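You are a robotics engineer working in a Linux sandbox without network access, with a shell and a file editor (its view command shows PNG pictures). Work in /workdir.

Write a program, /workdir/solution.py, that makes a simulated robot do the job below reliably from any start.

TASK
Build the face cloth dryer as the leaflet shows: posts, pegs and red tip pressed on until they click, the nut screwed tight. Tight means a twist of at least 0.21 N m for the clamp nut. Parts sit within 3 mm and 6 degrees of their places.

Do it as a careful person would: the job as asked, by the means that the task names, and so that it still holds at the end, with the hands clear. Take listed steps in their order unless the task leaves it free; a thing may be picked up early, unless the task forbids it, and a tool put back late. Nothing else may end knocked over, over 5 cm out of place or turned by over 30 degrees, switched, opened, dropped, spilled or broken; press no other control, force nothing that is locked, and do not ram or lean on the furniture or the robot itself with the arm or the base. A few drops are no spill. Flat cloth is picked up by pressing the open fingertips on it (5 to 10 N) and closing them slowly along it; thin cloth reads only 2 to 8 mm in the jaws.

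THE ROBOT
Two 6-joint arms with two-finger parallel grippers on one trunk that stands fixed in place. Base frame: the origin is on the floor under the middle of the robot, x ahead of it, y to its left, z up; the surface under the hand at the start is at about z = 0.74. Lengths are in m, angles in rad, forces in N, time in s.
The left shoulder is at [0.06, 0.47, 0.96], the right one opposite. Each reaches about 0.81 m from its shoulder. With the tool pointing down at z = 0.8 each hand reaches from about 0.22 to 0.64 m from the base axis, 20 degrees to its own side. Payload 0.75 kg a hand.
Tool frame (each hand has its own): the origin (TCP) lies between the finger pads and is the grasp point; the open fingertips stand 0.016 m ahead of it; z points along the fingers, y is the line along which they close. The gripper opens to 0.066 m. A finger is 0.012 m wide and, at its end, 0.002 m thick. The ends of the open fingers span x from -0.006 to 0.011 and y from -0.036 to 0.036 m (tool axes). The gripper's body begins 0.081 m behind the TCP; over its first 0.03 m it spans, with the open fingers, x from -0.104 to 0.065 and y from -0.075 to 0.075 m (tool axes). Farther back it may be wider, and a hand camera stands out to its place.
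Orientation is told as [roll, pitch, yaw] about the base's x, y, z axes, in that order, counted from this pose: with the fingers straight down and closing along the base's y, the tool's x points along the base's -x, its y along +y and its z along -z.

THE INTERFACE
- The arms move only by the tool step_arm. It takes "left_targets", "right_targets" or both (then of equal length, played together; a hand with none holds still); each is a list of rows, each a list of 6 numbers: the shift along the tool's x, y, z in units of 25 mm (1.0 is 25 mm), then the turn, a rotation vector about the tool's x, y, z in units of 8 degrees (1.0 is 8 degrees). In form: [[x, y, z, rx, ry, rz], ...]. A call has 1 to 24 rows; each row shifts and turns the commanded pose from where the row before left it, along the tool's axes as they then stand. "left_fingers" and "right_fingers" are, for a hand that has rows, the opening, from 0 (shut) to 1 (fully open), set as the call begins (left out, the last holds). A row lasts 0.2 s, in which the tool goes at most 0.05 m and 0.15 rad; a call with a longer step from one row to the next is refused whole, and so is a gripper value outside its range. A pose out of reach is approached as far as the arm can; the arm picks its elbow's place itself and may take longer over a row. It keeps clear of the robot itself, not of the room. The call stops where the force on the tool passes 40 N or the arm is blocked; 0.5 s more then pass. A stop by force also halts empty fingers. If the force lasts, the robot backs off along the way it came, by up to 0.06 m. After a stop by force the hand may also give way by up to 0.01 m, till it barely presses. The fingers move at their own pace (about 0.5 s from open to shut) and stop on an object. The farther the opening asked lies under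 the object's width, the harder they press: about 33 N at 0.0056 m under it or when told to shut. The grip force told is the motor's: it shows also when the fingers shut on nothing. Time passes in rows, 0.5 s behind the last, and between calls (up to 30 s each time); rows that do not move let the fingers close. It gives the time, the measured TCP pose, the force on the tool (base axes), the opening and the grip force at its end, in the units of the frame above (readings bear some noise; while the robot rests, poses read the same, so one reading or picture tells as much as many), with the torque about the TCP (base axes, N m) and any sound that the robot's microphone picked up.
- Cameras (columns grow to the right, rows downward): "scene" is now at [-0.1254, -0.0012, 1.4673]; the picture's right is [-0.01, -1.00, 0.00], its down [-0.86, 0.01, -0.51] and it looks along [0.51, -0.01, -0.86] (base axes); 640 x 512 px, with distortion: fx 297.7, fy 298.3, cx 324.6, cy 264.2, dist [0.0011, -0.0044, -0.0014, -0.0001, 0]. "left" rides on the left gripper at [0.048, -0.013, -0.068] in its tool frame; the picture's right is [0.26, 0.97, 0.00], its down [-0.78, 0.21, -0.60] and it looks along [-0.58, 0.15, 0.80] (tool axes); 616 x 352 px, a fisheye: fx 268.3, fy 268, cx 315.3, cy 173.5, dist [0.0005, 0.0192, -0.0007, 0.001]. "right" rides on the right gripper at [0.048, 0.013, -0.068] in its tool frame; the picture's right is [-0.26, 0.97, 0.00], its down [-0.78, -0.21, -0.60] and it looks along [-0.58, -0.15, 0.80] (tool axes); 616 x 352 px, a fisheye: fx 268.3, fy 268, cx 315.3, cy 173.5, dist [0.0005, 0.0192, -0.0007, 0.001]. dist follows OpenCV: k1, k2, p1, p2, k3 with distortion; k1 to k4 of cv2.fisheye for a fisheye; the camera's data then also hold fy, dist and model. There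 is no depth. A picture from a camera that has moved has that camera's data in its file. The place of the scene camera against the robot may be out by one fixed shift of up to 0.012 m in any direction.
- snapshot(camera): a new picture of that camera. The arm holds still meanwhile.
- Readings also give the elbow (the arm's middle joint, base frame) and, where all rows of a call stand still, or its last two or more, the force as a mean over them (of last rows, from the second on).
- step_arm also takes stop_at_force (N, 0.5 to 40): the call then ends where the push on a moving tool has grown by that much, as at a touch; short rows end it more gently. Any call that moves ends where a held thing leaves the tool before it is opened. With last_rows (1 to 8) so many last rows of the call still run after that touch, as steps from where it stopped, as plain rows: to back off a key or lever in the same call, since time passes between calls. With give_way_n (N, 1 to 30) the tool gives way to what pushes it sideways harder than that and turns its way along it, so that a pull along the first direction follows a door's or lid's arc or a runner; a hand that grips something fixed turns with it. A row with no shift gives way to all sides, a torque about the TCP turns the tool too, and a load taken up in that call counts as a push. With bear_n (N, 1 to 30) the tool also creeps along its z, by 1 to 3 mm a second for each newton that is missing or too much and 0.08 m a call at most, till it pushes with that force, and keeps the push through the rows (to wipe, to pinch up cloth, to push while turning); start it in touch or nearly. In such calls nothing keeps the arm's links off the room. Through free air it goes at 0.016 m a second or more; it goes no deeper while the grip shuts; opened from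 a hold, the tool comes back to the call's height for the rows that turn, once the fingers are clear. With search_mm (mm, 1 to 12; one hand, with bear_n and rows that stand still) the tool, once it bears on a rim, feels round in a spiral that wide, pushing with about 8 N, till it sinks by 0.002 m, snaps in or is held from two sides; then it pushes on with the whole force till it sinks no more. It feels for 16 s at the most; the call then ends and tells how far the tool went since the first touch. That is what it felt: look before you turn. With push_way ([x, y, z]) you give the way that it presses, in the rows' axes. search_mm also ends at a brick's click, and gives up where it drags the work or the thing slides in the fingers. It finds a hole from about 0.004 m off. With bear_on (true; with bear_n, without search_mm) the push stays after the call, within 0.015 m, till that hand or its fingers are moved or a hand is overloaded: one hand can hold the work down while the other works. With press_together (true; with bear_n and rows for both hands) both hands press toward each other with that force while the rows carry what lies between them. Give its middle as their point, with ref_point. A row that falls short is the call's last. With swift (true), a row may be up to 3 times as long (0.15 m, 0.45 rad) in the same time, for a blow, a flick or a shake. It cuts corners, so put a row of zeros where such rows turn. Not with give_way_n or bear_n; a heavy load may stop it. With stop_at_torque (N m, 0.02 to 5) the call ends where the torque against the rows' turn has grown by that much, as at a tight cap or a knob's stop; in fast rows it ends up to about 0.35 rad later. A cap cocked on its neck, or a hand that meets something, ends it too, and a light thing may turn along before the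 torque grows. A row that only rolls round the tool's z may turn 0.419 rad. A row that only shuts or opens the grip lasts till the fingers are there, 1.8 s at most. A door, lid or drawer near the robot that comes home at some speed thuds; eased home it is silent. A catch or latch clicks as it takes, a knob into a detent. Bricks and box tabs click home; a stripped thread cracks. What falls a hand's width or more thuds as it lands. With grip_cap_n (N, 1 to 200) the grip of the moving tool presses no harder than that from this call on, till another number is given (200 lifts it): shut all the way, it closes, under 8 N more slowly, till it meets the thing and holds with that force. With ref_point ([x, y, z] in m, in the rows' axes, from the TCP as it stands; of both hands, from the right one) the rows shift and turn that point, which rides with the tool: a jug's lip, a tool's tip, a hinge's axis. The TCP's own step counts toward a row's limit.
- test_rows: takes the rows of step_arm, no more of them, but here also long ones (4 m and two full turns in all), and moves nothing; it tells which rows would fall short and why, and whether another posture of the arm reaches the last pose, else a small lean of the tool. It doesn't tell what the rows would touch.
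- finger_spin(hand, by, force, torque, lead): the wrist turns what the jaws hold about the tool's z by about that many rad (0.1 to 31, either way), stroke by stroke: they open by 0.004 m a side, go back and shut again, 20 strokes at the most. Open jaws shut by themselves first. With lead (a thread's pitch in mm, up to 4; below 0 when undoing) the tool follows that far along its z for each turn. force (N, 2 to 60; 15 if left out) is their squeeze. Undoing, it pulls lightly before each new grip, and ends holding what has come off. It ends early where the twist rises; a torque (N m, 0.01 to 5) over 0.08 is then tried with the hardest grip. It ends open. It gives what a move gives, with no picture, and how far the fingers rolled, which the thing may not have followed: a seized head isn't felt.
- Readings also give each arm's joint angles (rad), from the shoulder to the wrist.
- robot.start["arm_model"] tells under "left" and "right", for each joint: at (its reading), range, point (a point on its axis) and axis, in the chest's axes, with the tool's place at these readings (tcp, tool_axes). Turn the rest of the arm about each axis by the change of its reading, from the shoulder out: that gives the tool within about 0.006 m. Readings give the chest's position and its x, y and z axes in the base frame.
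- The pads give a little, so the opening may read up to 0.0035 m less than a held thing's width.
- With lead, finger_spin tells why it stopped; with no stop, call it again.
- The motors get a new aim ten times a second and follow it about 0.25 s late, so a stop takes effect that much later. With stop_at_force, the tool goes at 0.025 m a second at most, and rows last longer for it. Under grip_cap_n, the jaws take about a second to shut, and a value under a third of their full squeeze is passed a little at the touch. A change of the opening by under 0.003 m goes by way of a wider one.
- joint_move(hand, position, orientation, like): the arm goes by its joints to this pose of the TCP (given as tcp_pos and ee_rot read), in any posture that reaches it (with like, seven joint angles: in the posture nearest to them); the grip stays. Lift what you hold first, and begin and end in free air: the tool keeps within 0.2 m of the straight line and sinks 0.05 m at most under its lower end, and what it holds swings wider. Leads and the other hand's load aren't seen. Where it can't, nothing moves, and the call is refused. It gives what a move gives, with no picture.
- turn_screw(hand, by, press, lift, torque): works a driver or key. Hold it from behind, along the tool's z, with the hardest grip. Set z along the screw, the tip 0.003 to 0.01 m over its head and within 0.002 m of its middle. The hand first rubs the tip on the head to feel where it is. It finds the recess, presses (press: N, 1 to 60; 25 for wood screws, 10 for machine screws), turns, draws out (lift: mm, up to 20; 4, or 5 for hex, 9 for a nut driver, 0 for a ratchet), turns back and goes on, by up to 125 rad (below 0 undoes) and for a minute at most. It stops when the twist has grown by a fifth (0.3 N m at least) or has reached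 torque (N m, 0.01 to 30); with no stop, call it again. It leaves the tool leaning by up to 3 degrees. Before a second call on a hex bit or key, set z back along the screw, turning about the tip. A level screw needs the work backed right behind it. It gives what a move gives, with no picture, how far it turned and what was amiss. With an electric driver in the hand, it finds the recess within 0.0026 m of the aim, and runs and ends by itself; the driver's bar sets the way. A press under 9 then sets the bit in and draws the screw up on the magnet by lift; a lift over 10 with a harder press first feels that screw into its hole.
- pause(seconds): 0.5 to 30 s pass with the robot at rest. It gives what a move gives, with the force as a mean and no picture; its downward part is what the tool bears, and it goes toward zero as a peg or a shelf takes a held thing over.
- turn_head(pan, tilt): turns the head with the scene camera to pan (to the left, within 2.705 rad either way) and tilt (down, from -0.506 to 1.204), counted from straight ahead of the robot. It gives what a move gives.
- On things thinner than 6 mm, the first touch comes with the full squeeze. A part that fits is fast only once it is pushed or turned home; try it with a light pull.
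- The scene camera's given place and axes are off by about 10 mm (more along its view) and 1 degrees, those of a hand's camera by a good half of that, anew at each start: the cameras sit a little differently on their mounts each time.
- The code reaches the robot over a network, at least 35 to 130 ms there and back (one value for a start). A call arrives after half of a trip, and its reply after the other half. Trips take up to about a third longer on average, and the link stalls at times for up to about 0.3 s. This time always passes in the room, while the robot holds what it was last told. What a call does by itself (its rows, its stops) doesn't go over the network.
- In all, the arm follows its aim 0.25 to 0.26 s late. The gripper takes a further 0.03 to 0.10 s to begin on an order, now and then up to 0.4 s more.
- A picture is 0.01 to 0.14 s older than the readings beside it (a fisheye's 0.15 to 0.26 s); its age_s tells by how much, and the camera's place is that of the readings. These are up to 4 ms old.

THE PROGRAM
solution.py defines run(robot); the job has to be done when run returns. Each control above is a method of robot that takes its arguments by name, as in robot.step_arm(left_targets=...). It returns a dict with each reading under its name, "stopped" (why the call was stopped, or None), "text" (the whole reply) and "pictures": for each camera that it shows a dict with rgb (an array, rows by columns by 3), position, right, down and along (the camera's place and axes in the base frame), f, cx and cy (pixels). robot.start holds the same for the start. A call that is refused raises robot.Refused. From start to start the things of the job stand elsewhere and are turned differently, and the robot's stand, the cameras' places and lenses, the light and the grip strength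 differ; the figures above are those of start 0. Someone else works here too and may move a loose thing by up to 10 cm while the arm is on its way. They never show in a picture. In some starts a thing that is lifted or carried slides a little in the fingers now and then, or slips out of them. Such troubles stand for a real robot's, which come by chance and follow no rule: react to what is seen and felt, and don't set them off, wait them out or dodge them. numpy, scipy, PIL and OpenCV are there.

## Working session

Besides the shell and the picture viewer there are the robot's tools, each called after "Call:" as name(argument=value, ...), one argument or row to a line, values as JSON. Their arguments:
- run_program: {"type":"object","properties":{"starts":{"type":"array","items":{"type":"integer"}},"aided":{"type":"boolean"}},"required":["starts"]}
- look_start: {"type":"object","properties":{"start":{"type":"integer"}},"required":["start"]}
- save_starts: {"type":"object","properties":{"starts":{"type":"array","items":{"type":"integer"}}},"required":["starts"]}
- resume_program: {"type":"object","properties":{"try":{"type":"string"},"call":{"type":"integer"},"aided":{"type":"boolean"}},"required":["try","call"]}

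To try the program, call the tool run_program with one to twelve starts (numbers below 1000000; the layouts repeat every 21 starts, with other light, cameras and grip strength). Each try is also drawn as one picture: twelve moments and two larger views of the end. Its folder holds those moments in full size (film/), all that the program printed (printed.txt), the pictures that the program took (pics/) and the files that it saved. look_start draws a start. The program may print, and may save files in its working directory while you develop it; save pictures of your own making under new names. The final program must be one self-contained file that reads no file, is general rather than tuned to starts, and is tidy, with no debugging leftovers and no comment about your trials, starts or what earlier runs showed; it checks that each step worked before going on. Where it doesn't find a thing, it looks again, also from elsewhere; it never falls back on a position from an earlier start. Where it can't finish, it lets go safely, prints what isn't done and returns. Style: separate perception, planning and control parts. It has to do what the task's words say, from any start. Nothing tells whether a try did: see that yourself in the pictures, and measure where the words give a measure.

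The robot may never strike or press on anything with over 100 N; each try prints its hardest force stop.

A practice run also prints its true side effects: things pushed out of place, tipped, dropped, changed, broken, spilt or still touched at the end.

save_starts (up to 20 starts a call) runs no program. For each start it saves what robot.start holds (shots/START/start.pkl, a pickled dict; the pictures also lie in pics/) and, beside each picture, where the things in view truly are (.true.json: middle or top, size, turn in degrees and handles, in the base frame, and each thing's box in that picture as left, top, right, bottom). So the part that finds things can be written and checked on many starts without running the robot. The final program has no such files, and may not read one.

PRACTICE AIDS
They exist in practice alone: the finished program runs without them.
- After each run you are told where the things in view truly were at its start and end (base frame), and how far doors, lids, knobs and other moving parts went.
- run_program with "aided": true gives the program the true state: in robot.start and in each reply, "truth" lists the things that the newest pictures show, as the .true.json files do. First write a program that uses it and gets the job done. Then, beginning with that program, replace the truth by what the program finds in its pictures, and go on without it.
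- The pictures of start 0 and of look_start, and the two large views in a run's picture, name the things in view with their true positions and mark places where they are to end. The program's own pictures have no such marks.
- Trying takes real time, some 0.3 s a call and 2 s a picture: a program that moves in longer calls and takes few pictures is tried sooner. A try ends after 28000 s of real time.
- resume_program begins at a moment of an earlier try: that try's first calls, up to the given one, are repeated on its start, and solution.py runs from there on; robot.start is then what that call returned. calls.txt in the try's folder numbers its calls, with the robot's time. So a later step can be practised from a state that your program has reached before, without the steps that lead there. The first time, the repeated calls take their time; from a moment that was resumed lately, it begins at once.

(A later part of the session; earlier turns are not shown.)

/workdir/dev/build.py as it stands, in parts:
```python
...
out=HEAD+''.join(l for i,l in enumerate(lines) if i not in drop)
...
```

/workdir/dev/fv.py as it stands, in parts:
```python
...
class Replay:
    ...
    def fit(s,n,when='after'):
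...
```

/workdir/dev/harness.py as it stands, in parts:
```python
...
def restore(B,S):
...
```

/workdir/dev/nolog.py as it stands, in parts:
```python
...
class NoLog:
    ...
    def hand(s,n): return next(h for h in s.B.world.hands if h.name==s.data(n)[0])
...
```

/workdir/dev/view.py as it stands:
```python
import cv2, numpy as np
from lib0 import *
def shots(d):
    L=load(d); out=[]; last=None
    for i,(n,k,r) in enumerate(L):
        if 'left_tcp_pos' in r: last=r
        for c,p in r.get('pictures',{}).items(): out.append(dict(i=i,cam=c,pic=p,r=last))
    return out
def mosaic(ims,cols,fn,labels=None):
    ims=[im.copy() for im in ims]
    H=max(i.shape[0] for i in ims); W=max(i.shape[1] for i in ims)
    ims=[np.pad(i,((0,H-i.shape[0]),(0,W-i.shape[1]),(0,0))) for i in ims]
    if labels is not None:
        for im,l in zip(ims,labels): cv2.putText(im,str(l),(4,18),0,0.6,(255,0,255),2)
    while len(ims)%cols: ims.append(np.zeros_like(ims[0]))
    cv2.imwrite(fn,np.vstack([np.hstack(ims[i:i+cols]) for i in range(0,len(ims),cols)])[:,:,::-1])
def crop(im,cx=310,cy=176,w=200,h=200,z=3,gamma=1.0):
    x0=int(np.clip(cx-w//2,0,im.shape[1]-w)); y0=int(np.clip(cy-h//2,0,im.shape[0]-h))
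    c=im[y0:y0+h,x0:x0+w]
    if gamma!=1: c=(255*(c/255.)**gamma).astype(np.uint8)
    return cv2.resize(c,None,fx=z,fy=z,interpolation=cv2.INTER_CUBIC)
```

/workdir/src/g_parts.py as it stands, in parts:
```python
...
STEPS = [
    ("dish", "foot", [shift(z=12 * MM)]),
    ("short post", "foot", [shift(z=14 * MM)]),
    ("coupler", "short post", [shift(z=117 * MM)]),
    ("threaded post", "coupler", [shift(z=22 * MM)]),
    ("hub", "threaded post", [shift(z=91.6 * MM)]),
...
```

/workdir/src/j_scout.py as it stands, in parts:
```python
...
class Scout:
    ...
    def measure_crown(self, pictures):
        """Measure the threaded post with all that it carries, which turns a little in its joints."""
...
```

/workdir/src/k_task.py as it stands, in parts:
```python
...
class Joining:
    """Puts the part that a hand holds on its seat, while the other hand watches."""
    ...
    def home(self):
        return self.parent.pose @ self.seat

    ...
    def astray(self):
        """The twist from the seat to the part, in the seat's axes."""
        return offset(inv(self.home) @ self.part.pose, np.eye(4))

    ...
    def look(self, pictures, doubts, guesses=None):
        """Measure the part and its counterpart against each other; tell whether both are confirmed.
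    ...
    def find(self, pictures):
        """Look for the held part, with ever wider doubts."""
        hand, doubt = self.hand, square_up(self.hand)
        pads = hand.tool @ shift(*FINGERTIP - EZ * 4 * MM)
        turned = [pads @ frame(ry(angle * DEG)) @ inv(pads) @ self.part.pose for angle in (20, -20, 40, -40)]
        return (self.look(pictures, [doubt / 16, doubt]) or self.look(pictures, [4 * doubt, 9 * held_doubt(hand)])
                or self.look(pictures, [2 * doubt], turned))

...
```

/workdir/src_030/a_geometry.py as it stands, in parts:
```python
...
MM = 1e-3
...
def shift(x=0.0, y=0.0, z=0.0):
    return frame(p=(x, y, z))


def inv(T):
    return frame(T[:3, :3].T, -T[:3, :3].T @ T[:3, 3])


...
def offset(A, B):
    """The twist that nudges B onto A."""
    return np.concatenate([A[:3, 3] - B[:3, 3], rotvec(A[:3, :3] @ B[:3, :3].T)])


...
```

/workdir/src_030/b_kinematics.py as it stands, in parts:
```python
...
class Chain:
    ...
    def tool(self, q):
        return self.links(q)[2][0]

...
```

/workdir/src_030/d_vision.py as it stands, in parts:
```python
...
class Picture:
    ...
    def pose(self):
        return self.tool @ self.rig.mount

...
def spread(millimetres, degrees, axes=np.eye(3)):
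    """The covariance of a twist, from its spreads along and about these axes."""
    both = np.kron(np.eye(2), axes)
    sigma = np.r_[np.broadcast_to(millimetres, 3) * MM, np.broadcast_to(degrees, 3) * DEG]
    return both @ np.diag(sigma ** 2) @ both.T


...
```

```bash
cd /workdir/dev; cat fake.py; echo ------; cat mock.py; echo -----; cat harness.py; cat core.py
```

```text
"""fake.py RUN [few]: replays a logged survey, then drives the real control code on a crude contact-free robot"""
from harness import *
class Sim:
    class Refused(Exception): pass
    def __init__(s,d): s.L=load(d); s.start=s.L[0][2]; s.i=1; s.live=False; s.t=0; s.rng=np.random.default_rng(1); s.width=0; s.strokes=0
    def go_live(s,B):
        s.live=True; s.B=B; s.q={h.name:h.joints.copy() for h in B.world.hands}; s.aim={h.name:B.servos[h].aim.copy() for h in B.world.hands}; s.op={h.name:h.opening for h in B.world.hands}; s.H={h.name:h for h in B.world.hands}
        for h in B.world.hands: B.link.biases[h]=[np.zeros(3)]
    def band(s,h,q):
        sv=s.B.servos[s.H[h]]; return sv.dead_band(q)-sv.learnt+np.array([1,-2,3,1,-1,1])*1e-3
    def move(s,h,aim,noise):
        s.aim[h]=aim; d,u=s.band(h,s.q[h]); s.q[h]=np.clip(s.q[h],aim+noise-u,aim+noise-d)
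    def reply(s,**k):
        r=dict(stopped=None,text='',time=s.t); r.update(k)
        for h,H in s.H.items():
            T=H.rig.chain.tool(s.q[h]); r.update({h+'_tcp_pos':T[:3,3],h+'_ee_rot':Rotation.from_matrix(T[:3,:3]@UPRIGHT).as_euler('xyz'),h+'_opening':s.op[h],h+'_joint angles':np.insert(s.q[h]*mirror(h),2,0),h+'_wrist_torque':[0,0,0]})
        return r
    def __getattr__(s,name):
        def f(**k):
            if not s.live:
                n,_,r=s.L[s.i]; s.i+=1; assert n==name,(n,name); return r
            noise=s.rng.normal(size=6)*1.5e-3
            if name=='joint_move':
                h=k['hand']; s.t+=.8; s.move(h,np.delete(k['like'],2)*mirror(h),noise); return s.reply()
            h='left' if 'left_targets' in k else 'right'; rows=np.array(k[h+'_targets']); ch=s.H[h].rig.chain; stopped=None
            assert len(rows)<=24 and np.isfinite(rows).all()
            if 'stop_at_torque' in k:
                s.strokes+=1
                if s.strokes>2: rows=rows[:2]; stopped='torque'
            for r in rows:
                assert np.linalg.norm(r[:3])*.025<=.05 and np.linalg.norm(r[3:])*8*DEG<=(.15 if np.any(r[:5]) else .419),r
                s.move(h,ch.nearest(ch.tool(s.aim[h])@frame(rot(r[3:]*8*DEG),r[:3]*.025),s.aim[h]),noise)
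            if h+'_fingers' in k: s.op[h]=k[h+'_fingers']*.066 or s.width
            s.t+=.6+.2*len(rows); return s.reply(stopped=stopped,heard='snap' if len(rows)==12 and s.B.near_home() else None)
        return f
if __name__=='__main__':
    os.chdir('/tmp'); R=Sim(glob.glob('/workdir/runs/%s*'%sys.argv[1])[0]); B=Builder(R); W=B.world; out=open('/workdir/v/fake.txt','w',buffering=1)
    core.note=lambda *w:print('[%.0fs]'%R.t,*w,file=out); core.print=lambda *w:core.note('!!',*w); core.extra=lambda r:None
    B.scout._search=lambda *a:None; B.scout.survey(); W.surveyed=True; R.go_live(B); print('missing',[p.name for p in B.scout.missing()])
    core.support=lambda *a,**k:[.9]; scene=B.scout.overview; B.link.scene_picture=lambda rig:scene; B.link.picture=lambda h:None; Joining.pictures=lambda s,wider=False:[None]; B.scout.measure=lambda p,d,**k:[.9]*len(d)
    c=B.close_on
    def close_on(hand,part,g,w,*a): R.width=w; return c(hand,part,g,w,*a)
    B.close_on=close_on; J=[None]; i0=Joining.__init__
    def init(s,*a): i0(s,*a); J[0]=s
    Joining.__init__=init; B.near_home=lambda:J[0] and J[0].kind.clicks and J[0].astray()[2]<6*MM
    def check(s): s.part.pose=s.home
    tg=Screwing.tighten; Screwing.tighten=lambda s:tg(s) or True; B.scout.measure_crown=lambda p:together(W.above(W.parts["threaded post"][0]))
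    Joining.check=check; Joining.inside=True
    if len(sys.argv)>2:
        core.STEPS[5]=('arm','hub',STEPS[5][2][::3]); o=W.open_steps
        W.open_steps=lambda:[(n,q) for n,p in o() for q in [[x for x in p if n!='peg' or x[0].parent]] if q]
    B.PATIENCE=4; B.scout.search_missing('dish'); B.build(); print(R.t,[(n,len(p)) for n,p in W.open_steps()])
------
"""kinematic mock: mock.py START... ; log in /workdir/v/mock_N.txt"""
from harness import *
def mocked(s,tag='w',d='/workdir/v'):
    B=offline(d,'%s%s'%(tag,s)); W=B.world; T=[0]; B.T=T; B.worst=[]
    B.width=0
    def put(sv,q):
        h=sv.hand; h.joints=q
        if h.load: h.load.pose=h.tool@inv(h.grip)
    for sv in B.servos.values():
        sv.dead_band=lambda q:np.zeros((2,6)); sv.forget_aim(); sv.aim_known=True
        def play(aims,opening=None,sv=sv,**k):
            h=sv.hand; way=np.vstack([np.linspace(a,b,int(np.abs(b-a)@h.SWEEP/.006)+2) for a,b in zip([sv.aim]+list(aims),aims)])
            if opening is not None: h.opening=opening
            ob=[b for b in W.obstacles(h.load,h.other.load,B.target)+h.other.bodies()]
            tools=h.tools(way); r=h.link_room(way,ob,gripper_room(tools,h.opening,ob))
            if r.min()<-2*MM:
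                i=r.argmin(); who=[b.name for b in ob if h.link_room(way[i:i+1],[b],gripper_room(tools[i:i+1],h.opening,[b]))[0]<-.5*MM]; core.note('## HIT',h.name,who,'%.1f'%(r.min()/MM)); B.worst.append(who[0])
            if not np.isfinite(h.strain(way)).all(): core.note('## STRAIN',h.name,way[~np.isfinite(h.strain(way))][0])
            T[0]+=.6+.2*sum(max(1,np.abs(b-a).max()/.135) for a,b in zip([sv.aim]+list(aims),aims)); sv.aim=aims[-1]; put(sv,aims[-1])
        def jump(aim,sv=sv): play([aim],sv=sv); sv.aim_known=True; return True
        def fingers(o,sv=sv,**k): sv.hand.opening=o or B.width; T[0]+=1.2
        def press(*a,**k): T[0]+=1
        def roll(a,step=.4,sv=sv,**k):
            sv._play([sv.aim+[0,0,0,0,0,a]]); return 'torque' if k else None
        sv._play,sv._jump,sv.fingers,sv.press,sv.roll=play,jump,fingers,press,roll
    def push(J,h,f):
        J.servo.line(J.tool_at(max(h-4*MM,0))); T[0]+=2; B.link.clicks+=h<4*MM and J.kind.clicks
    core.Joining.push=push; B.link.reading={h+'_wrist_torque':0 for h in ('left','right')}
    B.target=None; c=B.close_on
    def close_on(hand,part,g,w,*a): B.width,B.target=w,part; return c(hand,part,g,w,*a)
    B.close_on=close_on
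    def picture(h): T[0]+=.3
    B.scout.measure_crown=lambda p:None; core.Screwing.tighten=lambda s:True; core.Joining.pictures=lambda s,wider=False:[None]
    def check(s): s.part.pose=s.home
    core.Joining.check=check
    def drag(part):
        plan=B.planner.dragging(part); core.note("DRAG",part.name,part.middle,plan and plan[3])
        if plan: part.pose=shift(*plan[3])@part.pose
        return bool(plan)
    B.drag=drag; W.surveyed=True; W.foot_placed=False
    core.support=lambda *a,**k:[.9]; B.link.picture=picture; B.scout.measure=lambda p,d,**k:[.9]*len(d); B.scout.search_missing=lambda *a:None
    return B
if __name__=='__main__':
  for s in sys.argv[1:]:
    out=open('/workdir/v/mock_%s.txt'%s,'w',buffering=1); B=mocked(s); W=B.world; t0=time.process_time(); tr=[]; B.PATIENCE=3
    core.note=lambda *w:print('[%.0fs %.0fc]'%(B.T[0],time.process_time()-t0),*w,file=out)
    def pr(*w): core.note('!!',*w); tr.append(str(w[-1])); pickle.dump(dict(state(B),start=B.link.robot.start,n=0),open('/workdir/v/ck_t%s.pkl'%s,'wb'))
    core.print=pr
    try: B.build()
    except Exception: core.note(traceback.format_exc()); tr.append(traceback.format_exc()[-200:])
    txt=open('/workdir/v/mock_%s.txt'%s).read()
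    print(s,'%.0fs %.0fc'%(B.T[0],time.process_time()-t0),'open',[(n,len(p)) for n,p in W.open_steps()][:1],'meets',txt.count('meet '),'looks',txt.count('look '),'hits',B.worst,sorted(set(tr)),flush=True)
-----
"""dev: runs the Builder with logging, checkpoints and resume"""
import sys; sys.path.insert(0,'/workdir/dev')
import os; os.environ['OPENBLAS_NUM_THREADS']='1'
import core, traceback
from core import *
cv2.setNumThreads(1)
class Counter(Log):
    n=0; B=None
    def __getattr__(s,name):
        f=Log.__getattr__(s,name)
        def g(**k):
            s.n+=1; r=f(**k)
            if s.B: pickle.dump((s.n,[(v.aim,v.aim_known) for v in s.B.servos.values()]),s._a); s._a.flush()
            return r
        return g
def state(B):
    W=B.world; parts=[p for ps in W.parts.values() for p in ps]
    return dict(parts=[(p.name,p.pose,parts.index(p.parent) if p.parent else None,p.seat,p.failures) for p in parts],flags=(W.surveyed,W.foot_placed),bias=[list(B.link.biases[h]) for h in W.hands],
        fix=[b.pose for b in (W.table,W.board,W.rack,W.leaflet)],edge=W.front_edge,
        hands=[(h.rig.nominal_mount,h.rig.chain.shoulder,h.rig.errors,h.rig.white,parts.index(h.load) if h.load else None,h.grip,h.width,B.servos[h].aim,B.servos[h].aim_known,h.joints,h.opening) for h in W.hands])
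def restore(B,S):
    W=B.world; parts=[p for ps in W.parts.values() for p in ps]
    for p,(n,T,par,seat,f) in zip(parts,S['parts']): p.pose,p.parent,p.seat,p.failures=T,None if par is None else parts[par],seat,f
    for b,T in zip((W.table,W.board,W.rack,W.leaflet),S['fix']): b.pose=T
    W.set_table(W.table.pose); W.surveyed,W.foot_placed=S.get('flags',(True,True))
    for h,b in zip(W.hands,S.get('bias',[])): B.link.biases[h]=list(b)
    for h,x in zip(W.hands,S['hands']):
        h.rig.nominal_mount,h.rig.chain.shoulder,h.rig.errors,h.rig.white,l,h.grip,h.width,B.servos[h].aim,B.servos[h].aim_known,h.joints,h.opening=x; h.load=None if l is None else parts[l]
        B.scout.lenses[h].refresh()
class Fake:
    Refused=Exception
    def __init__(s,start): s.start=start
def offline(d,tag):
    S=pickle.load(open(f'{d}/ck_{tag}.pkl','rb')); B=Builder(Fake(S['start'])); restore(B,S); return B
def begin(robot,ck=None):
    robot=Counter(robot); out=open('notes.txt','w',buffering=1)
    core.note=lambda *w:print('[%d %.0fs %.0fc]'%(robot.n,robot.last['time'],time.process_time()),*w,file=out)
    core.print=lambda *w,**k:core.note('!!',*w)
    S=ck and pickle.load(open(ck,'rb'))
    if S: robot.start=S['start']; robot.n=S['n']
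    open('n0','w').write(str(robot.n)); B=Builder(robot)
    if S: restore(B,S)
    robot.B=B; robot._a=open('aims.pkl','wb')
    def save(tag): pickle.dump(dict(state(B),start=robot.start,n=robot.n),open(f'ck_{tag}.pkl','wb')); core.note('CHECK',tag)
    B.save=save; fits=open('fits.pkl','wb'); m=B.scout.measure
    def measure(pictures,doubts,**k):
        before=state(B); r=m(pictures,doubts,**k); parts=[p for ps in B.world.parts.values() for p in ps]
        pickle.dump(dict(n=robot.n,before=before,after=state(B),doubts={parts.index(b.members[0]):c for b,c in doubts.items()},groups={parts.index(b.members[0]):([parts.index(m) for m in b.members],b.pose) for b in doubts if b not in parts},k=k,pics=[([h.rig for h in B.world.hands].index(p.rig),p.joints_read,p.opening,p.jitter) for p in pictures],r=r),fits); fits.flush(); return r
    B.scout.measure=measure
    return B
class Halt(BaseException): pass
def stages(robot,ck=None,until=None,limit=2600,skip=(),few=False):
    """run the job from a checkpoint, saving one after each step"""
    B=begin(robot,ck); W=B.world; step=B.next_step; core.STEPS[:]=[s for s in STEPS if s[0] not in skip]
    if few:
        core.STEPS[5]=('arm','hub',STEPS[5][2][::3]); o=W.open_steps
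        W.open_steps=lambda:[(n,q) for n,p in o() for q in [[x for x in p if n!='peg' or x[0].parent]] if q]
    def next_step():
        if B.link.reading['time']>limit: raise Halt('time')
        name='survey' if not W.surveyed else 'foot' if not W.foot_placed else W.open_steps()[0][0] if W.open_steps() else None
        try: r=step()
        except Trouble: B.save('trouble%d'%B.link.robot.n); raise
        if name:
            tag=name.replace(' ','')+(str(sum(p.parent is not None for p in W.parts[name])) if name not in ('survey','foot') else ''); B.save(tag)
            if tag==until: raise Halt('until')
        return r
    B.next_step=next_step
    try: B.build()
    except Halt as e: core.note('HALT',e)
    except Exception: core.note(traceback.format_exc()); print(traceback.format_exc()[-200:])
    print('open:',[(n,len(p)) for n,p in W.open_steps()][:2])
    return B
"""dev: executes the src modules in one namespace"""
import glob,sys,os,pickle,time,traceback
sys.path.insert(0,'/workdir/dev')
from view import shots,mosaic,crop
from lib0 import load,Log,extra
for _f in sorted(glob.glob('/workdir/src/[a-z]_*.py')): exec(compile(open(_f).read(),_f,'exec'))
np.set_printoptions(precision=3,suppress=True,linewidth=200)
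def tcp_of(r,h):
    a=r[h+'_ee_rot']; return frame(rz(a[2])@ry(a[1])@rx(a[0])@np.diag([-1.,1,-1]),r[h+'_tcp_pos'])
def q_of(r,h,ch):
    s=-1 if h=='left' else 1
    return ch.nearest(tcp_of(r,h),np.array(r[h+'_joint angles'])[[0,1,3,4,5,6]]*[s,1,1,s,1,s])
def rigs_of(start):
    R={h:Rig(inv(tcp_of(start,h))@camera_frame(start['pictures'][h]),Chain((.06,y,.96))) for h,y in (('left',.47),('right',-.47))}
    R['scene']=Rig(camera_frame(start['pictures']['scene'])); return R
def pic_of(s,R):
    h=s['cam']
    return Picture(s['pic'],R[h]) if h=='scene' else Picture(s['pic'],R[h],q_of(s['r'],h,R[h].chain),s['r'][h+'_opening'])
def draw(pic,bodies,z=1,box=None,gamma=.8,fingers=False,others=()):
    a=[Edges(pic,b.shape,b.pose,in_the_way(pic,b,list(bodies)+list(others))).pixels for b in bodies if b.pose is not None]
    if fingers: a+=[Edges(pic,FINGER,pic.tool@f,known=pic.in_lens).pixels for f in finger_frames(pic.opening)]
    a=np.vstack(a+[np.zeros((0,2))])
    if box=='auto' and len(a): box=(*np.maximum(a.min(0).astype(int)-10,0),*(a.max(0).astype(int)+11))
    if box is None or box=='auto': box=(0,0,*pic.size)
    x0,y0,x1,y1=box; im=(255*(pic.rgb[y0:y1,x0:x1]/255.)**gamma).astype(np.uint8)
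    if z>20: z=z/max(im.shape)
    im=cv2.resize(im,None,fx=z,fy=z,interpolation=cv2.INTER_CUBIC)
    for u in a: cv2.circle(im,tuple((((u-[x0,y0]+.5)*z-.5)*16).astype(int).tolist()),8 if z<1.6 else 14,(255,0,255),-1,cv2.LINE_AA,4)
    return im
def darkmask(P):
    m=np.mean([cv2.morphologyEx((cv2.blur(p.rgb.max(2),(3,3))<0.42*np.percentile(p.rgb.max(2),75)).astype(np.uint8),cv2.MORPH_OPEN,np.ones((11,11),np.uint8)) for p in P],0)>.6
    m=cv2.dilate(m.astype(np.uint8),np.ones((9,9),np.uint8))==0
    for p in P: p.clear=p.in_lens&m
def table_white(P):
    f=np.vstack([cv2.blur(p.rgb,(3,3))[p.clear][::5] for p in P]).astype(float)+4; c=np.log(f[:,[0,2]]/f[:,1:2])
    k=(np.abs(c-[-.05,-.12])<[.3,.2]).all(1)&(f[:,1]>70); return np.median(f[k],0)
def defaults(f):
    import inspect; return {k:float(v.default) for k,v in inspect.signature(f).parameters.items()}
def dims(build,par,groups,free=None,iters=(3,2,1.5,1.2,1.2),psig=2.):
    """groups: list of dict(T=pose, obs=[(pic, A, B)], cov); the shape's pose in a picture is A@T@B"""
    par=dict(par); free=free or list(par); p0=dict(par); nf=len(free)
    for g in groups: g.setdefault('T0',g['T'])
    for rng in iters:
        sh=build(**par); alt=[]
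        for k in free:
            for e in (0.02,-0.02,0.005,-0.005):
                s2=build(**{**par,k:par[k]+e})
                if len(s2.centre)==len(sh.centre): break
            alt.append((s2,e))
        Js=[];offs=[];ws=[]; N=nf+6*len(groups)
        for v,g in enumerate(groups):
            for pic,A,B,known,bl in g['obs']:
                T=A@g['T']@B; E=Edges(pic,sh,T,bl,known=known)
                if len(E)<5: continue
                off,w=pic.find_edges(E.pixels,E.normals,rng); J=np.zeros((len(E),N))
                J[:,nf+6*v:nf+6*v+6]=E.response((A@g['T'])[:3,3])@np.kron(np.eye(2),A[:3,:3]); eye=apply(inv(T),pic.pose[:3,3])
                for j,(s2,e) in enumerate(alt):
                    c=((apply(T,s2.edges_from(eye)[0][E.index])-E.points)*E.gradient).sum(1)/e; J[:,j]=np.where(np.abs(c)>30,0,c)
                Js.append(J);offs.append(off);ws.append(w)
        J=np.vstack(Js);off=np.concatenate(offs);w=np.concatenate(ws); x=np.zeros(N)
        P=block_diag(np.eye(nf)/psig**2,*[np.linalg.inv(g['cov']) for g in groups]); d=np.r_[[par[k]-p0[k] for k in free],np.concatenate([offset(g['T'],g['T0']) for g in groups])]
        for it in range(6):
            r=off-J@x; ww=w/(1+(r/(rng*.35))**2); H=J.T@(J*ww[:,None])+P; x=np.linalg.solve(H,J.T@(ww*off)-P@d)
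        for j,k in enumerate(free): par[k]+=x[j]
        for v,g in enumerate(groups): g['T']=nudge(g['T'],x[nf+6*v:nf+6*v+6])
    sd=np.sqrt(np.diag(np.linalg.inv(H)))*0.4
    print(build.__name__,', '.join('%s=%.2f'%(k,par[k])+('(%.1f)'%sd[j] if sd[j]>.15 else '') for j,k in enumerate(free)),'| mad %.2f'%np.median(np.abs(r[w>.5])))
    return par
def rigs0(start):
    R=rigs_of(start)
    for h,(e,w) in pickle.load(open('/workdir/dev/rig0.pkl','rb')).items(): R[h].errors=e; R[h].white=w
    return R
```

```bash
cd /workdir/dev; cat fv.py; cat nl.py; cat rs.py; (python mock.py 10 12 > /workdir/v/m1.txt 2>&1 &) ; grep -n "crown\|peg" ../runs/029_start10/notes.txt | head -60
```

```text
"""usage: fv.py RUN n1 n2 ... [z=size] : draws the fits that ended at these call numbers"""
from harness import *
def fits(d):
    f=open(d+'/fits.pkl','rb'); out=[]
    while True:
        try: out.append(pickle.load(f))
        except EOFError: return out
def rundir(r): return glob.glob('/workdir/runs/%s*'%r)[0]
class Replay:
    def __init__(s,r):
        s.d=rundir(r); s.L=load(s.d); s.F=fits(s.d)
        ck=glob.glob(s.d+'/ck_*.pkl'); st=s.L[0][2]
        n0=int(open(s.d+'/n0').read()) if os.path.exists(s.d+'/n0') else int(open(s.d+'/notes.txt').read().split()[0][1:])
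        s.n0=n0; s.B=Builder(Fake(pickle.load(open('/workdir/shots/0/start.pkl','rb'))))
        s.parts=[p for ps in s.B.world.parts.values() for p in ps]
    def call(s,n): return s.L[n-s.n0]
    def fit(s,n,when='after'):
        f=next(f for f in s.F if f['n']==n); restore(s.B,f[when]); H=s.B.world.hands; pics=[]
        for h,q,op,jit in f['pics']:
            m=n
            while H[h].name not in s.call(m)[2].get('pictures',{}): m-=1
            p=Picture(s.call(m)[2]['pictures'][H[h].name],H[h].rig,q,op,H[h].other.bodies())
            if when=='after': p.jitter=jit
            pics.append(p)
        bodies=[s.parts[i] for i in f['doubts']]
        for k,i in enumerate(f['doubts']):
            if i in f.get('groups',{}):
                bodies[k]=together([s.parts[m] for m in f['groups'][i][0]])
                if when=='after': bodies[k].pose=f['groups'][i][1]
        return f,pics,bodies
if __name__=='__main__':
    R=Replay(sys.argv[1]); o=dict(a.split('=') for a in sys.argv[2:] if '=' in a); ims=[];lab=[]
    for n in [int(a) for a in sys.argv[2:] if '=' not in a]:
        f,pics,bodies=R.fit(n,'before' if o.get('redo') else o.get('when','after'))
        if o.get('redo'):
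            old=[b.pose for b in bodies]; t=time.time(); r=R.B.scout.measure(pics,dict(zip(bodies,f['doubts'].values())),**f['k'])
            print(n,np.round(f['r'],2),np.round(r,2),*[np.round(offset(b.pose,T)/([MM]*3+[DEG]*3),1) for b,T in zip(bodies,old)],'%.1fs'%(time.time()-t))
        for p in pics:
            box='auto'
            if 'w' in o:
                c=p.project(apply(bodies[0].pose,np.array(eval(o.get('at','[0,0,0]')))*MM)[None])[0].astype(int); w=int(o['w'])//2
                c=np.clip(c,w,p.size-w); box=(c[0]-w,c[1]-w,c[0]+w,c[1]+w)
            if o.get('full'): box=None
            ims.append(draw(p,[] if o.get('raw') else bodies,float(o.get('z',400)),box,gamma=float(o.get('g',.7)),others=R.B.world.things(*[m for b in bodies for m in b.members])+bodies)); lab.append(n)
    mosaic(ims,int(o.get('c',4)),'/workdir/v/a.png',lab)
"""nl.py RUN n0 n1 [regex to drop]: notes between two calls"""
import sys,glob,re
d=glob.glob('/workdir/runs/%s*'%sys.argv[1])[0]; drop=sys.argv[4] if len(sys.argv)>4 else 'moved|CHECK trouble'
for l in open(d+'/notes.txt'):
    m=re.match(r'\[(\d+) (\d+)s \d+c\]\s*(.*)',l)
    if m and int(sys.argv[2])<=int(m[1])<=int(sys.argv[3]) and not re.search(drop,l): print(m[1],m[2]+'s',re.sub(r'\s+',' ',m[3]).replace('[ ','[').replace('. ',' ').replace('np.float64','')[:170])
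"""rs.py BATCH : short digest of each run of a batch"""
import sys,glob,re
for d in sorted(glob.glob('/workdir/runs/%s*'%sys.argv[1])):
    L=open(d+'/notes.txt').read().splitlines(); out=[]; hov=0; meets=0; t0=0
    for l in L:
        m=re.match(r'\[(\d+) (\d+)s (\d+)c\] (.*)',l)
        if not m: out.append('\n   '+l[:150]); continue
        n,t,c,x=m.groups(); x=x.strip()
        hov+=x.startswith('hover'); meets+=x.startswith('meet')
        if x.startswith('CHECK') and 'trouble' not in x:
            out.append('%s:%d%s%s'%(x[6:].replace('post',''),int(t)-t0,'/h%d'%hov if hov>1 else '','/m%d'%meets if meets else '')); hov=meets=0; t0=int(t)
        elif x.startswith('!!') or x.startswith('HALT') or 'Traceback' in x: out.append('\n   [%s %ss] %s\n  '%(n,t,x[:130].replace('trying again: ','')))
        elif re.search('thud|pop|crack|force|blocked',x): out.append('<%s %s>'%(n,' '.join(re.findall('thud|pop|crack|force|blocked',x))))
        elif x.startswith('twist'): out.append('tw'+x.split()[1][:4])
    print('==',d.split('/')[-1],' '.join(out))
38:[193 378s 81c]  tidy peg [ 0.608 -0.259  0.754] later 3.7
39:[196 385s 82c]   look peg 0.66 [-0.1  1.  -0.1 -0.4  0.7 -0.1]
40:[200 390s 82c]   grip peg right miss [-0.2 -0.8 -0.6] width 9.8/11.0
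452:[965 1546s 197c]  pick peg 1.14 right [[0.18, 0.02], [0.18, 0.02], [0.18, 0.02]]
453:[970 1558s 198c]   look peg 0.85 [ 0.3 -0.1 -1.4  1.  -3.  -0.3]
454:[975 1564s 198c]   grip peg right miss [-0.4  0.6  0.6] width 29.3/30.3
456:[984 1581s 201c]   crown 0.62 [ 0.9 -2.1 -2.2 -1.1 -0.9  0.9]
471:[997 1598s 204c]   RESULT peg clicks 1 [-0.  -0.2 -0.4 -0.2 -0.4  1.5]
472:[997 1598s 204c] CHECK peg1
473:[997 1598s 205c]  pick peg 1.20 right [[0.18, 0.04], [0.18, 0.04], [0.18, 0.04]]
474:[1001 1606s 205c]   look peg 0.66 [-1.  -1.9  0.3 -3.8  0.7 -2.9]
475:[1005 1611s 205c]   grip peg right miss [0.9 0.2 0.1] width 9.0/9.8
477:[1016 1637s 208c]   meet peg 0.73 [ 1.8  1.  -0.3  0.3  1.  -0.3]
478:[1020 1642s 208c]   grip peg left miss [-0.1  0.1 -0.3] width 13.8/14.9
480:[1031 1664s 211c]   crown 0.62 [ 3.   2.   1.  -0.1 -0.6  0.2]
498:[1045 1682s 215c]   RESULT peg clicks 1 [-0.2  0.8  1.2  0.2  0.2 -0.8]
499:[1045 1682s 215c] CHECK peg2
500:[1045 1682s 216c]  pick peg 1.22 right [[0.32, 0.05], [0.32, 0.05], [0.32, 0.05]]
501:[1049 1691s 217c]   look peg 0.64 [ 0.3 -0.5  0.1 -1.1  2.   0.1]
502:[1052 1696s 217c]   grip peg right miss [ 0.9 -0.1  0.6] width 29.1/30.3
504:[1062 1723s 224c]   crown 0.65 [-0.9 -2.4 -1.9 -0.   0.  -0.6]
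519:[1074 1740s 228c]   RESULT peg clicks 1 [ 0.1  0.7 -0.1 -0.9  0.1  0.6]
520:[1074 1740s 228c] CHECK peg3
521:[1074 1740s 229c]  pick peg 1.93 right [[inf, 0.05], [0.97, 0.05], [0.97, 0.05]]
522:[1079 1752s 231c]   look peg 0.78 [ 0.3 -0.3  1.1  3.   1.2  0.2]
523:[1085 1759s 231c]   grip peg right miss [1.  0.6 0.8] width 29.1/30.3
525:[1091 1771s 232c]   meet peg 0.69 [ 1.1  1.7  0.4 -0.6 -0.2 -0.2]
526:[1098 1778s 232c]   grip peg left miss [0.5 0.8 0.6] width 9.0/9.8
528:[1107 1795s 233c]   meet peg 0.68 [ 0.  -0.6 -0.4  0.5  0.   0.9]
529:[1110 1800s 233c]   grip peg right miss [ 1.   0.6 -0.2] width 13.8/14.9
531:[1118 1815s 235c]   crown 0.58 [ 0.3 -0.5  0.9 -0.1 -0.3  0.2]
546:[1130 1831s 238c]   RESULT peg clicks 1 [-2.9 -0.6  0.6 -2.4  0.3  0.2]
547:[1130 1831s 238c] CHECK peg4
548:[1130 1831s 240c]  pick peg 2.03 right [[inf, 0.09], [1.01, 0.09], [1.01, 0.09]]
549:[1134 1841s 241c]   look peg 0.64 [-0.2 -0.3 -0.4 -1.   1.7 -0.2]
550:[1138 1846s 241c]   grip peg right miss [0.5 0.9 0.2] width 14.1/13.7
552:[1145 1864s 242c]   meet peg 0.63 [ 1.9  0.8 -0.1 -2.1  1.6  1.9]
553:[1149 1870s 242c]   grip peg left miss [0.9 0.8 0.3] width 9.2/9.8
555:[1158 1887s 244c]   meet peg 0.74 [-2.1 -0.7 -0.   0.8  1.2 -1. ]
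556:[1164 1894s 244c]   grip peg right miss [-0.9  0.1 -0.6] width 14.0/14.9
558:[1173 1910s 247c]   crown 0.60 [-1.4  1.9 -0.6 -0.2  0.2 -0.2]
574:[1189 1932s 250c]   RESULT peg clicks 1 [-0.1 -0.6 -0.7 -0.1 -0.3 -0.2]
575:[1189 1932s 250c] CHECK peg5
576:[1189 1932s 250c]  pick peg 3.74 right [[inf, 0.16], [1.08, 0.16], [1.08, 0.16]]
577:[1194 1946s 254c]   look peg 0.82 [ 0.5  0.2  0.2  0.2  0.8 -0. ]
578:[1199 1952s 254c]   grip peg right miss [-0.4  0.4  0.8] width 9.9/12.9
580:[1208 1969s 255c]   meet peg 0.59 [-3.   0.6 -0.  -1.9 12.  -3.4]
581:[1213 1975s 255c]   grip peg left miss [-0.9 -0.3 -0.3] width 9.9/10.4
583:[1224 1990s 257c]   meet peg 0.68 [-2.1 -1.8 -1.1  1.1  1.4 -2.1]
584:[1227 1995s 257c]   grip peg right miss [ 0.5 -0.5  0.7] width 14.2/14.9
586:[1234 2009s 259c]   crown 0.68 [ 1.8 -1.5  0.6  0.2 -0.3  0.3]
601:[1246 2026s 262c]   RESULT peg clicks 1 [ 0.9  0.3  0.3 -0.8 -1.5  1.4]
602:[1246 2026s 262c] CHECK peg6
```

```bash
cd /workdir/dev; cat > t108.py <<'EOF'
"""new crown+arm scheme against the logged peg joinings: t108.py RUN..."""
from fv import *
for run in sys.argv[1:]:
    R=Replay(run); B=R.B; W=B.world; core.note=lambda *a:None; names=[p.name for p in R.parts]; notes=open(R.d+'/notes.txt').read()
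    ns=[int(l.split()[0][1:]) for l in notes.splitlines() if 'crown' in l]; ends=[int(l.split()[0][1:]) for l in notes.splitlines() if 'RESULT peg' in l]
    for n0 in ns:
        n1=min([e for e in ends if e>n0],default=None)
        if n1 is None or any(n0<m<n1 for m in ns): continue
        seq=sorted({f['n'] for f in R.F if n0<=f['n']<=n1}); cur=None; out=[]
        for n in seq:
            fs=[f for f in R.F if f['n']==n]; last=fs[-1]; pi,ai=list(last['doubts'])[:2]
            restore(B,last['after']); peg,arm=R.parts[pi],R.parts[ai]; arm.pose=last['groups'][ai][1] if ai in last['groups'] else arm.pose
            old=offset(inv(arm.pose@STEPS[-1][2][0])@peg.pose,np.eye(4))
            f,P,_=R.fit(n,'before'); hand=W.hands[f['pics'][0][0]]
            if cur:
                for p,T in zip(R.parts,cur[0]):
                    if p.parent or p.name=='foot': p.pose=T
                if hand.load: hand.grip=cur[1]; peg.pose=hand.tool@inv(hand.grip)
            J=Joining.__new__(Joining); J.builder,J.hand,J.part,J.kind,J.world,J.parent,J.seat,J.watched,J.aside=B,hand,peg,peg.kind,W,arm,STEPS[-1][2][0],len(P)>1,np.zeros(2)
            B.scout.measure_crown(P)
            if hand.load: ok=J.find(P); w=hand.width
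            else: peg.pose=J.home@shift(z=.001); ok=J.look(P,[spread([2,2,4],[2,2,4])])
            cur=([p.pose for p in R.parts],hand.grip)
            out.append('%s%s'%(np.round((J.astray()-old)[:3]/MM,1) if hand.load else 'end %s old %s'%(np.round(J.astray()[:3]/MM,1),np.round(old[:3]/MM,1)),'' if ok else '!'))
        print(run,n0,'w%.0f'%(w/MM),*out,flush=True)
EOF
python t108.py 029_start10 027_start3 027_start7; cat ../v/m1.txt
```

```text
029_start10 984 w30 [0.1 0.1 0. ] [ 0.2  0.7 -0. ] end [-0.  -0.4 -0.3] old [ 0.  -0.1 -0.2]
029_start10 1031 w15 [ 1.2  0.2 -1.4] [-2.6  4.6 -2. ] end [-0.2 -0.9  1. ] old [-0.2  0.8  1.2]
029_start10 1062 w30 [-0.3  0.3 -0.1] [-0.  0.  0.] end [ 0.1  0.6 -0. ] old [0.2 0.7 0. ]
029_start10 1118 w15 [-1.5 -1.8  0.4] [-0.4 -0.5  0.1] end [ 0.6 -0.9  0.8] old [-2.9 -0.6  0.6]
029_start10 1173 w15 [-0.2  4.6  2.7] [ 0.  -0.4 -0. ] end [-0.1 -0.2 -0.5] old [-0.1 -0.4 -0.7]
029_start10 1234 w15 [-1.2  0.5  0.5] [-0.1 -0.1  0.2] end [0.1 0.1 0.2] old [0.9 0.3 0.3]
027_start3 1076 w15 [-0.4 -0.1  0.4] [-0.2 -0.4  0.3] end [-0.3  0.5  0.4] old [-0.2  0.5  0.7]
027_start3 1111 w30 [-0.1  0.5 -0.5] [-0.1  0.3 -0.1] end [0.3 0.9 0.2] old [0.3 0.9 0.2]
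027_start3 1142 w30 [ 0.  -0.7 -0.2] [-0.1 -0.5  0.2] end [-0.  -0.2 -0.1] old [-0.1  0.1 -0.2]
027_start3 1197 w15 [ 0.7 -0.4 -1.1] [-0.6 -0.2 -2.3] end [ 0.1 -0.2  1.2] old [ 1.7 -0.   0.8]
027_start3 1245 w30 [-0.1  0.4  0.1] [-0.2  0.2 -0.1] [ 0.1 -0.2 -0.3] [ 0.1  0.2 -0.9] end [-0.4  0.1  1.9] old [-0.4  0.6  2.2]
027_start3 1361 w15 [-0.1 -0.2 -0.3] [ 0.9 -0.2 -0.5] end [-1.3 -0.2  0.1] old [-3.7 -0.  -3.8]
027_start7 879 w15 [-2.8  1.8  1.3] [-1.7  1.8  1.1] end [-0.2 -0.   0.1] old [ 0.9 -1.1 -0.8]
027_start7 912 w30 [-0.2  0.1 -0.1] [-0.2 -0.2 -0. ] end [ 0.  -0.1 -0.2] old [0.1 0.1 0. ]
027_start7 962 w15 [ 0.4  0.5 -0.7] [-2.2  0.3 -1. ] end [-1.5 -0.8 -5.7] old [ 3.2 -0.7 -5.3]
027_start7 1019 w15 [-0.7 -0.1 -0.6] [ 0.4 -0.1  0.7] end [-0.2  0.9  1. ] old [-0.3  1.  -1.7]
027_start7 1074 w15 [-0.1 -0.   0.6] [-2.4 -0.2 -0.2] end [-0.   0.3 -0.6] old [ 1.1 -0.9 -1.5]
027_start7 1134 w15 [-0.4 -0.4 -0. ] [ 0.1 -0.4 -0.1] end [ 0.2 -0.9 -0.6] old [ 0.2 -0.7 -0.4]
```

```bash
cd /workdir/dev; sleep 100; cat ../v/m1.txt; grep -n "peg" ../v/mock_10.txt | cut -c1-150 | tail -50
```

```text
10 1312s 121c open [] meets 14 looks 31 hits [] ['the dryer is built']
33:[150s 29c]  tidy peg [ 0.609 -0.259  0.754] later inf
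34:[154s 29c]   look peg 0.90 [0. 0. 0. 0. 0. 0.]
35:[159s 29c]   grip peg right miss [-0. -0. -0.] width 13.7/13.7
278:[951s 102c]  pick peg 1.13 right [[0.85, 0.24], [0.85, 0.24], [0.85, 0.24]]
279:[958s 102c]   look peg 0.90 [0. 0. 0. 0. 0. 0.]
280:[962s 102c]   grip peg right miss [-0.  0. -0.] width 30.3/30.3
290:[992s 106c]  pick peg 1.22 right [[0.85, 0.24], [0.85, 0.24], [0.85, 0.24]]
291:[997s 107c]   look peg 0.90 [0. 0. 0. 0. 0. 0.]
292:[1001s 107c]   grip peg right miss [ 0. -0.  0.] width 30.3/30.3
302:[1028s 110c]  pick peg 2.04 right [[0.89, 0.24], [0.89, 0.24], [0.89, 0.24]]
303:[1036s 110c]   look peg 0.90 [0. 0. 0. 0. 0. 0.]
304:[1040s 110c]   grip peg right miss [-0. -0. -0.] width 9.8/9.8
306:[1051s 110c]   meet peg 0.90 [0. 0. 0. 0. 0. 0.]
307:[1056s 110c]   grip peg left miss [ 0.  0. -0.] width 30.3/30.3
317:[1083s 115c]  pick peg 2.19 right [[inf, 0.24], [1.16, 0.24], [1.16, 0.24]]
318:[1088s 115c]   look peg 0.90 [0. 0. 0. 0. 0. 0.]
319:[1092s 115c]   grip peg right miss [0. 0. 0.] width 30.3/30.3
321:[1108s 116c]   meet peg 0.90 [0. 0. 0. 0. 0. 0.]
322:[1112s 116c]   grip peg left miss [ 0. -0. -0.] width 9.8/9.8
324:[1128s 117c]   meet peg 0.90 [0. 0. 0. 0. 0. 0.]
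325:[1132s 117c]   grip peg right miss [ 0.  0. -0.] width 30.3/30.3
335:[1158s 117c]  pick peg 2.67 right [[inf, 0.42], [1.6, 0.42], [1.6, 0.42]]
336:[1163s 118c]   look peg 0.90 [0. 0. 0. 0. 0. 0.]
337:[1167s 118c]   grip peg right miss [0. 0. 0.] width 13.7/13.7
339:[1181s 118c]   meet peg 0.90 [0. 0. 0. 0. 0. 0.]
340:[1186s 118c]   grip peg left miss [ 0.  0. -0.] width 9.8/9.8
342:[1198s 118c]   meet peg 0.90 [0. 0. 0. 0. 0. 0.]
343:[1202s 118c]   grip peg right miss [-0.  0.  0.] width 30.3/30.3
353:[1229s 119c]  pick peg 5.70 right [[inf, 2.07], [2.99, 2.07], [2.99, 2.07]]
354:[1234s 119c]   look peg 0.90 [0. 0. 0. 0. 0. 0.]
355:[1238s 119c]   grip peg right miss [-0.  0.  0.] width 12.9/12.9
357:[1256s 120c]   meet peg 0.90 [0. 0. 0. 0. 0. 0.]
358:[1260s 120c]   grip peg left miss [0. 0. 0.] width 10.4/10.4
360:[1278s 120c]   meet peg 0.90 [0. 0. 0. 0. 0. 0.]
361:[1282s 120c]   grip peg right miss [ 0. -0.  0.] width 14.9/14.9
```

```bash
cd /workdir/dev; time python fake.py 024_start2 few; tail -5 ../v/fake.txt; cat ../v/m1.txt
```

```text
missing []
704.6000000000004 []
[683s]   hover   [ 0.   0.  14.9  0.  -0.1 -0. ] [0. 0.]
[685s]   touch   [ 1.  -0.   9.2 -0.3 -0.2 -0.1]
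[688s]   push  4 [ 1.8  0.3  2.1 -0.7 -0.4  0.1]
[691s]   push  4 [ 0.6 -0.5 -6.5 -0.8 -0.3  0.2]
[705s] !! the dryer is built
10 1312s 121c open [] meets 14 looks 31 hits [] ['the dryer is built']
12 365s 101c open [('hub', 1)] meets 0 looks 14 hits [] ['not done: hub (1 to go), arm (6 to go), cover (1 to go), nut (1 to go), red tip (1 to go), peg (6 to go)', 'there is no free way for the right arm']
real	1m22.768s
user	1m22.131s
sys	0m0.394s
```

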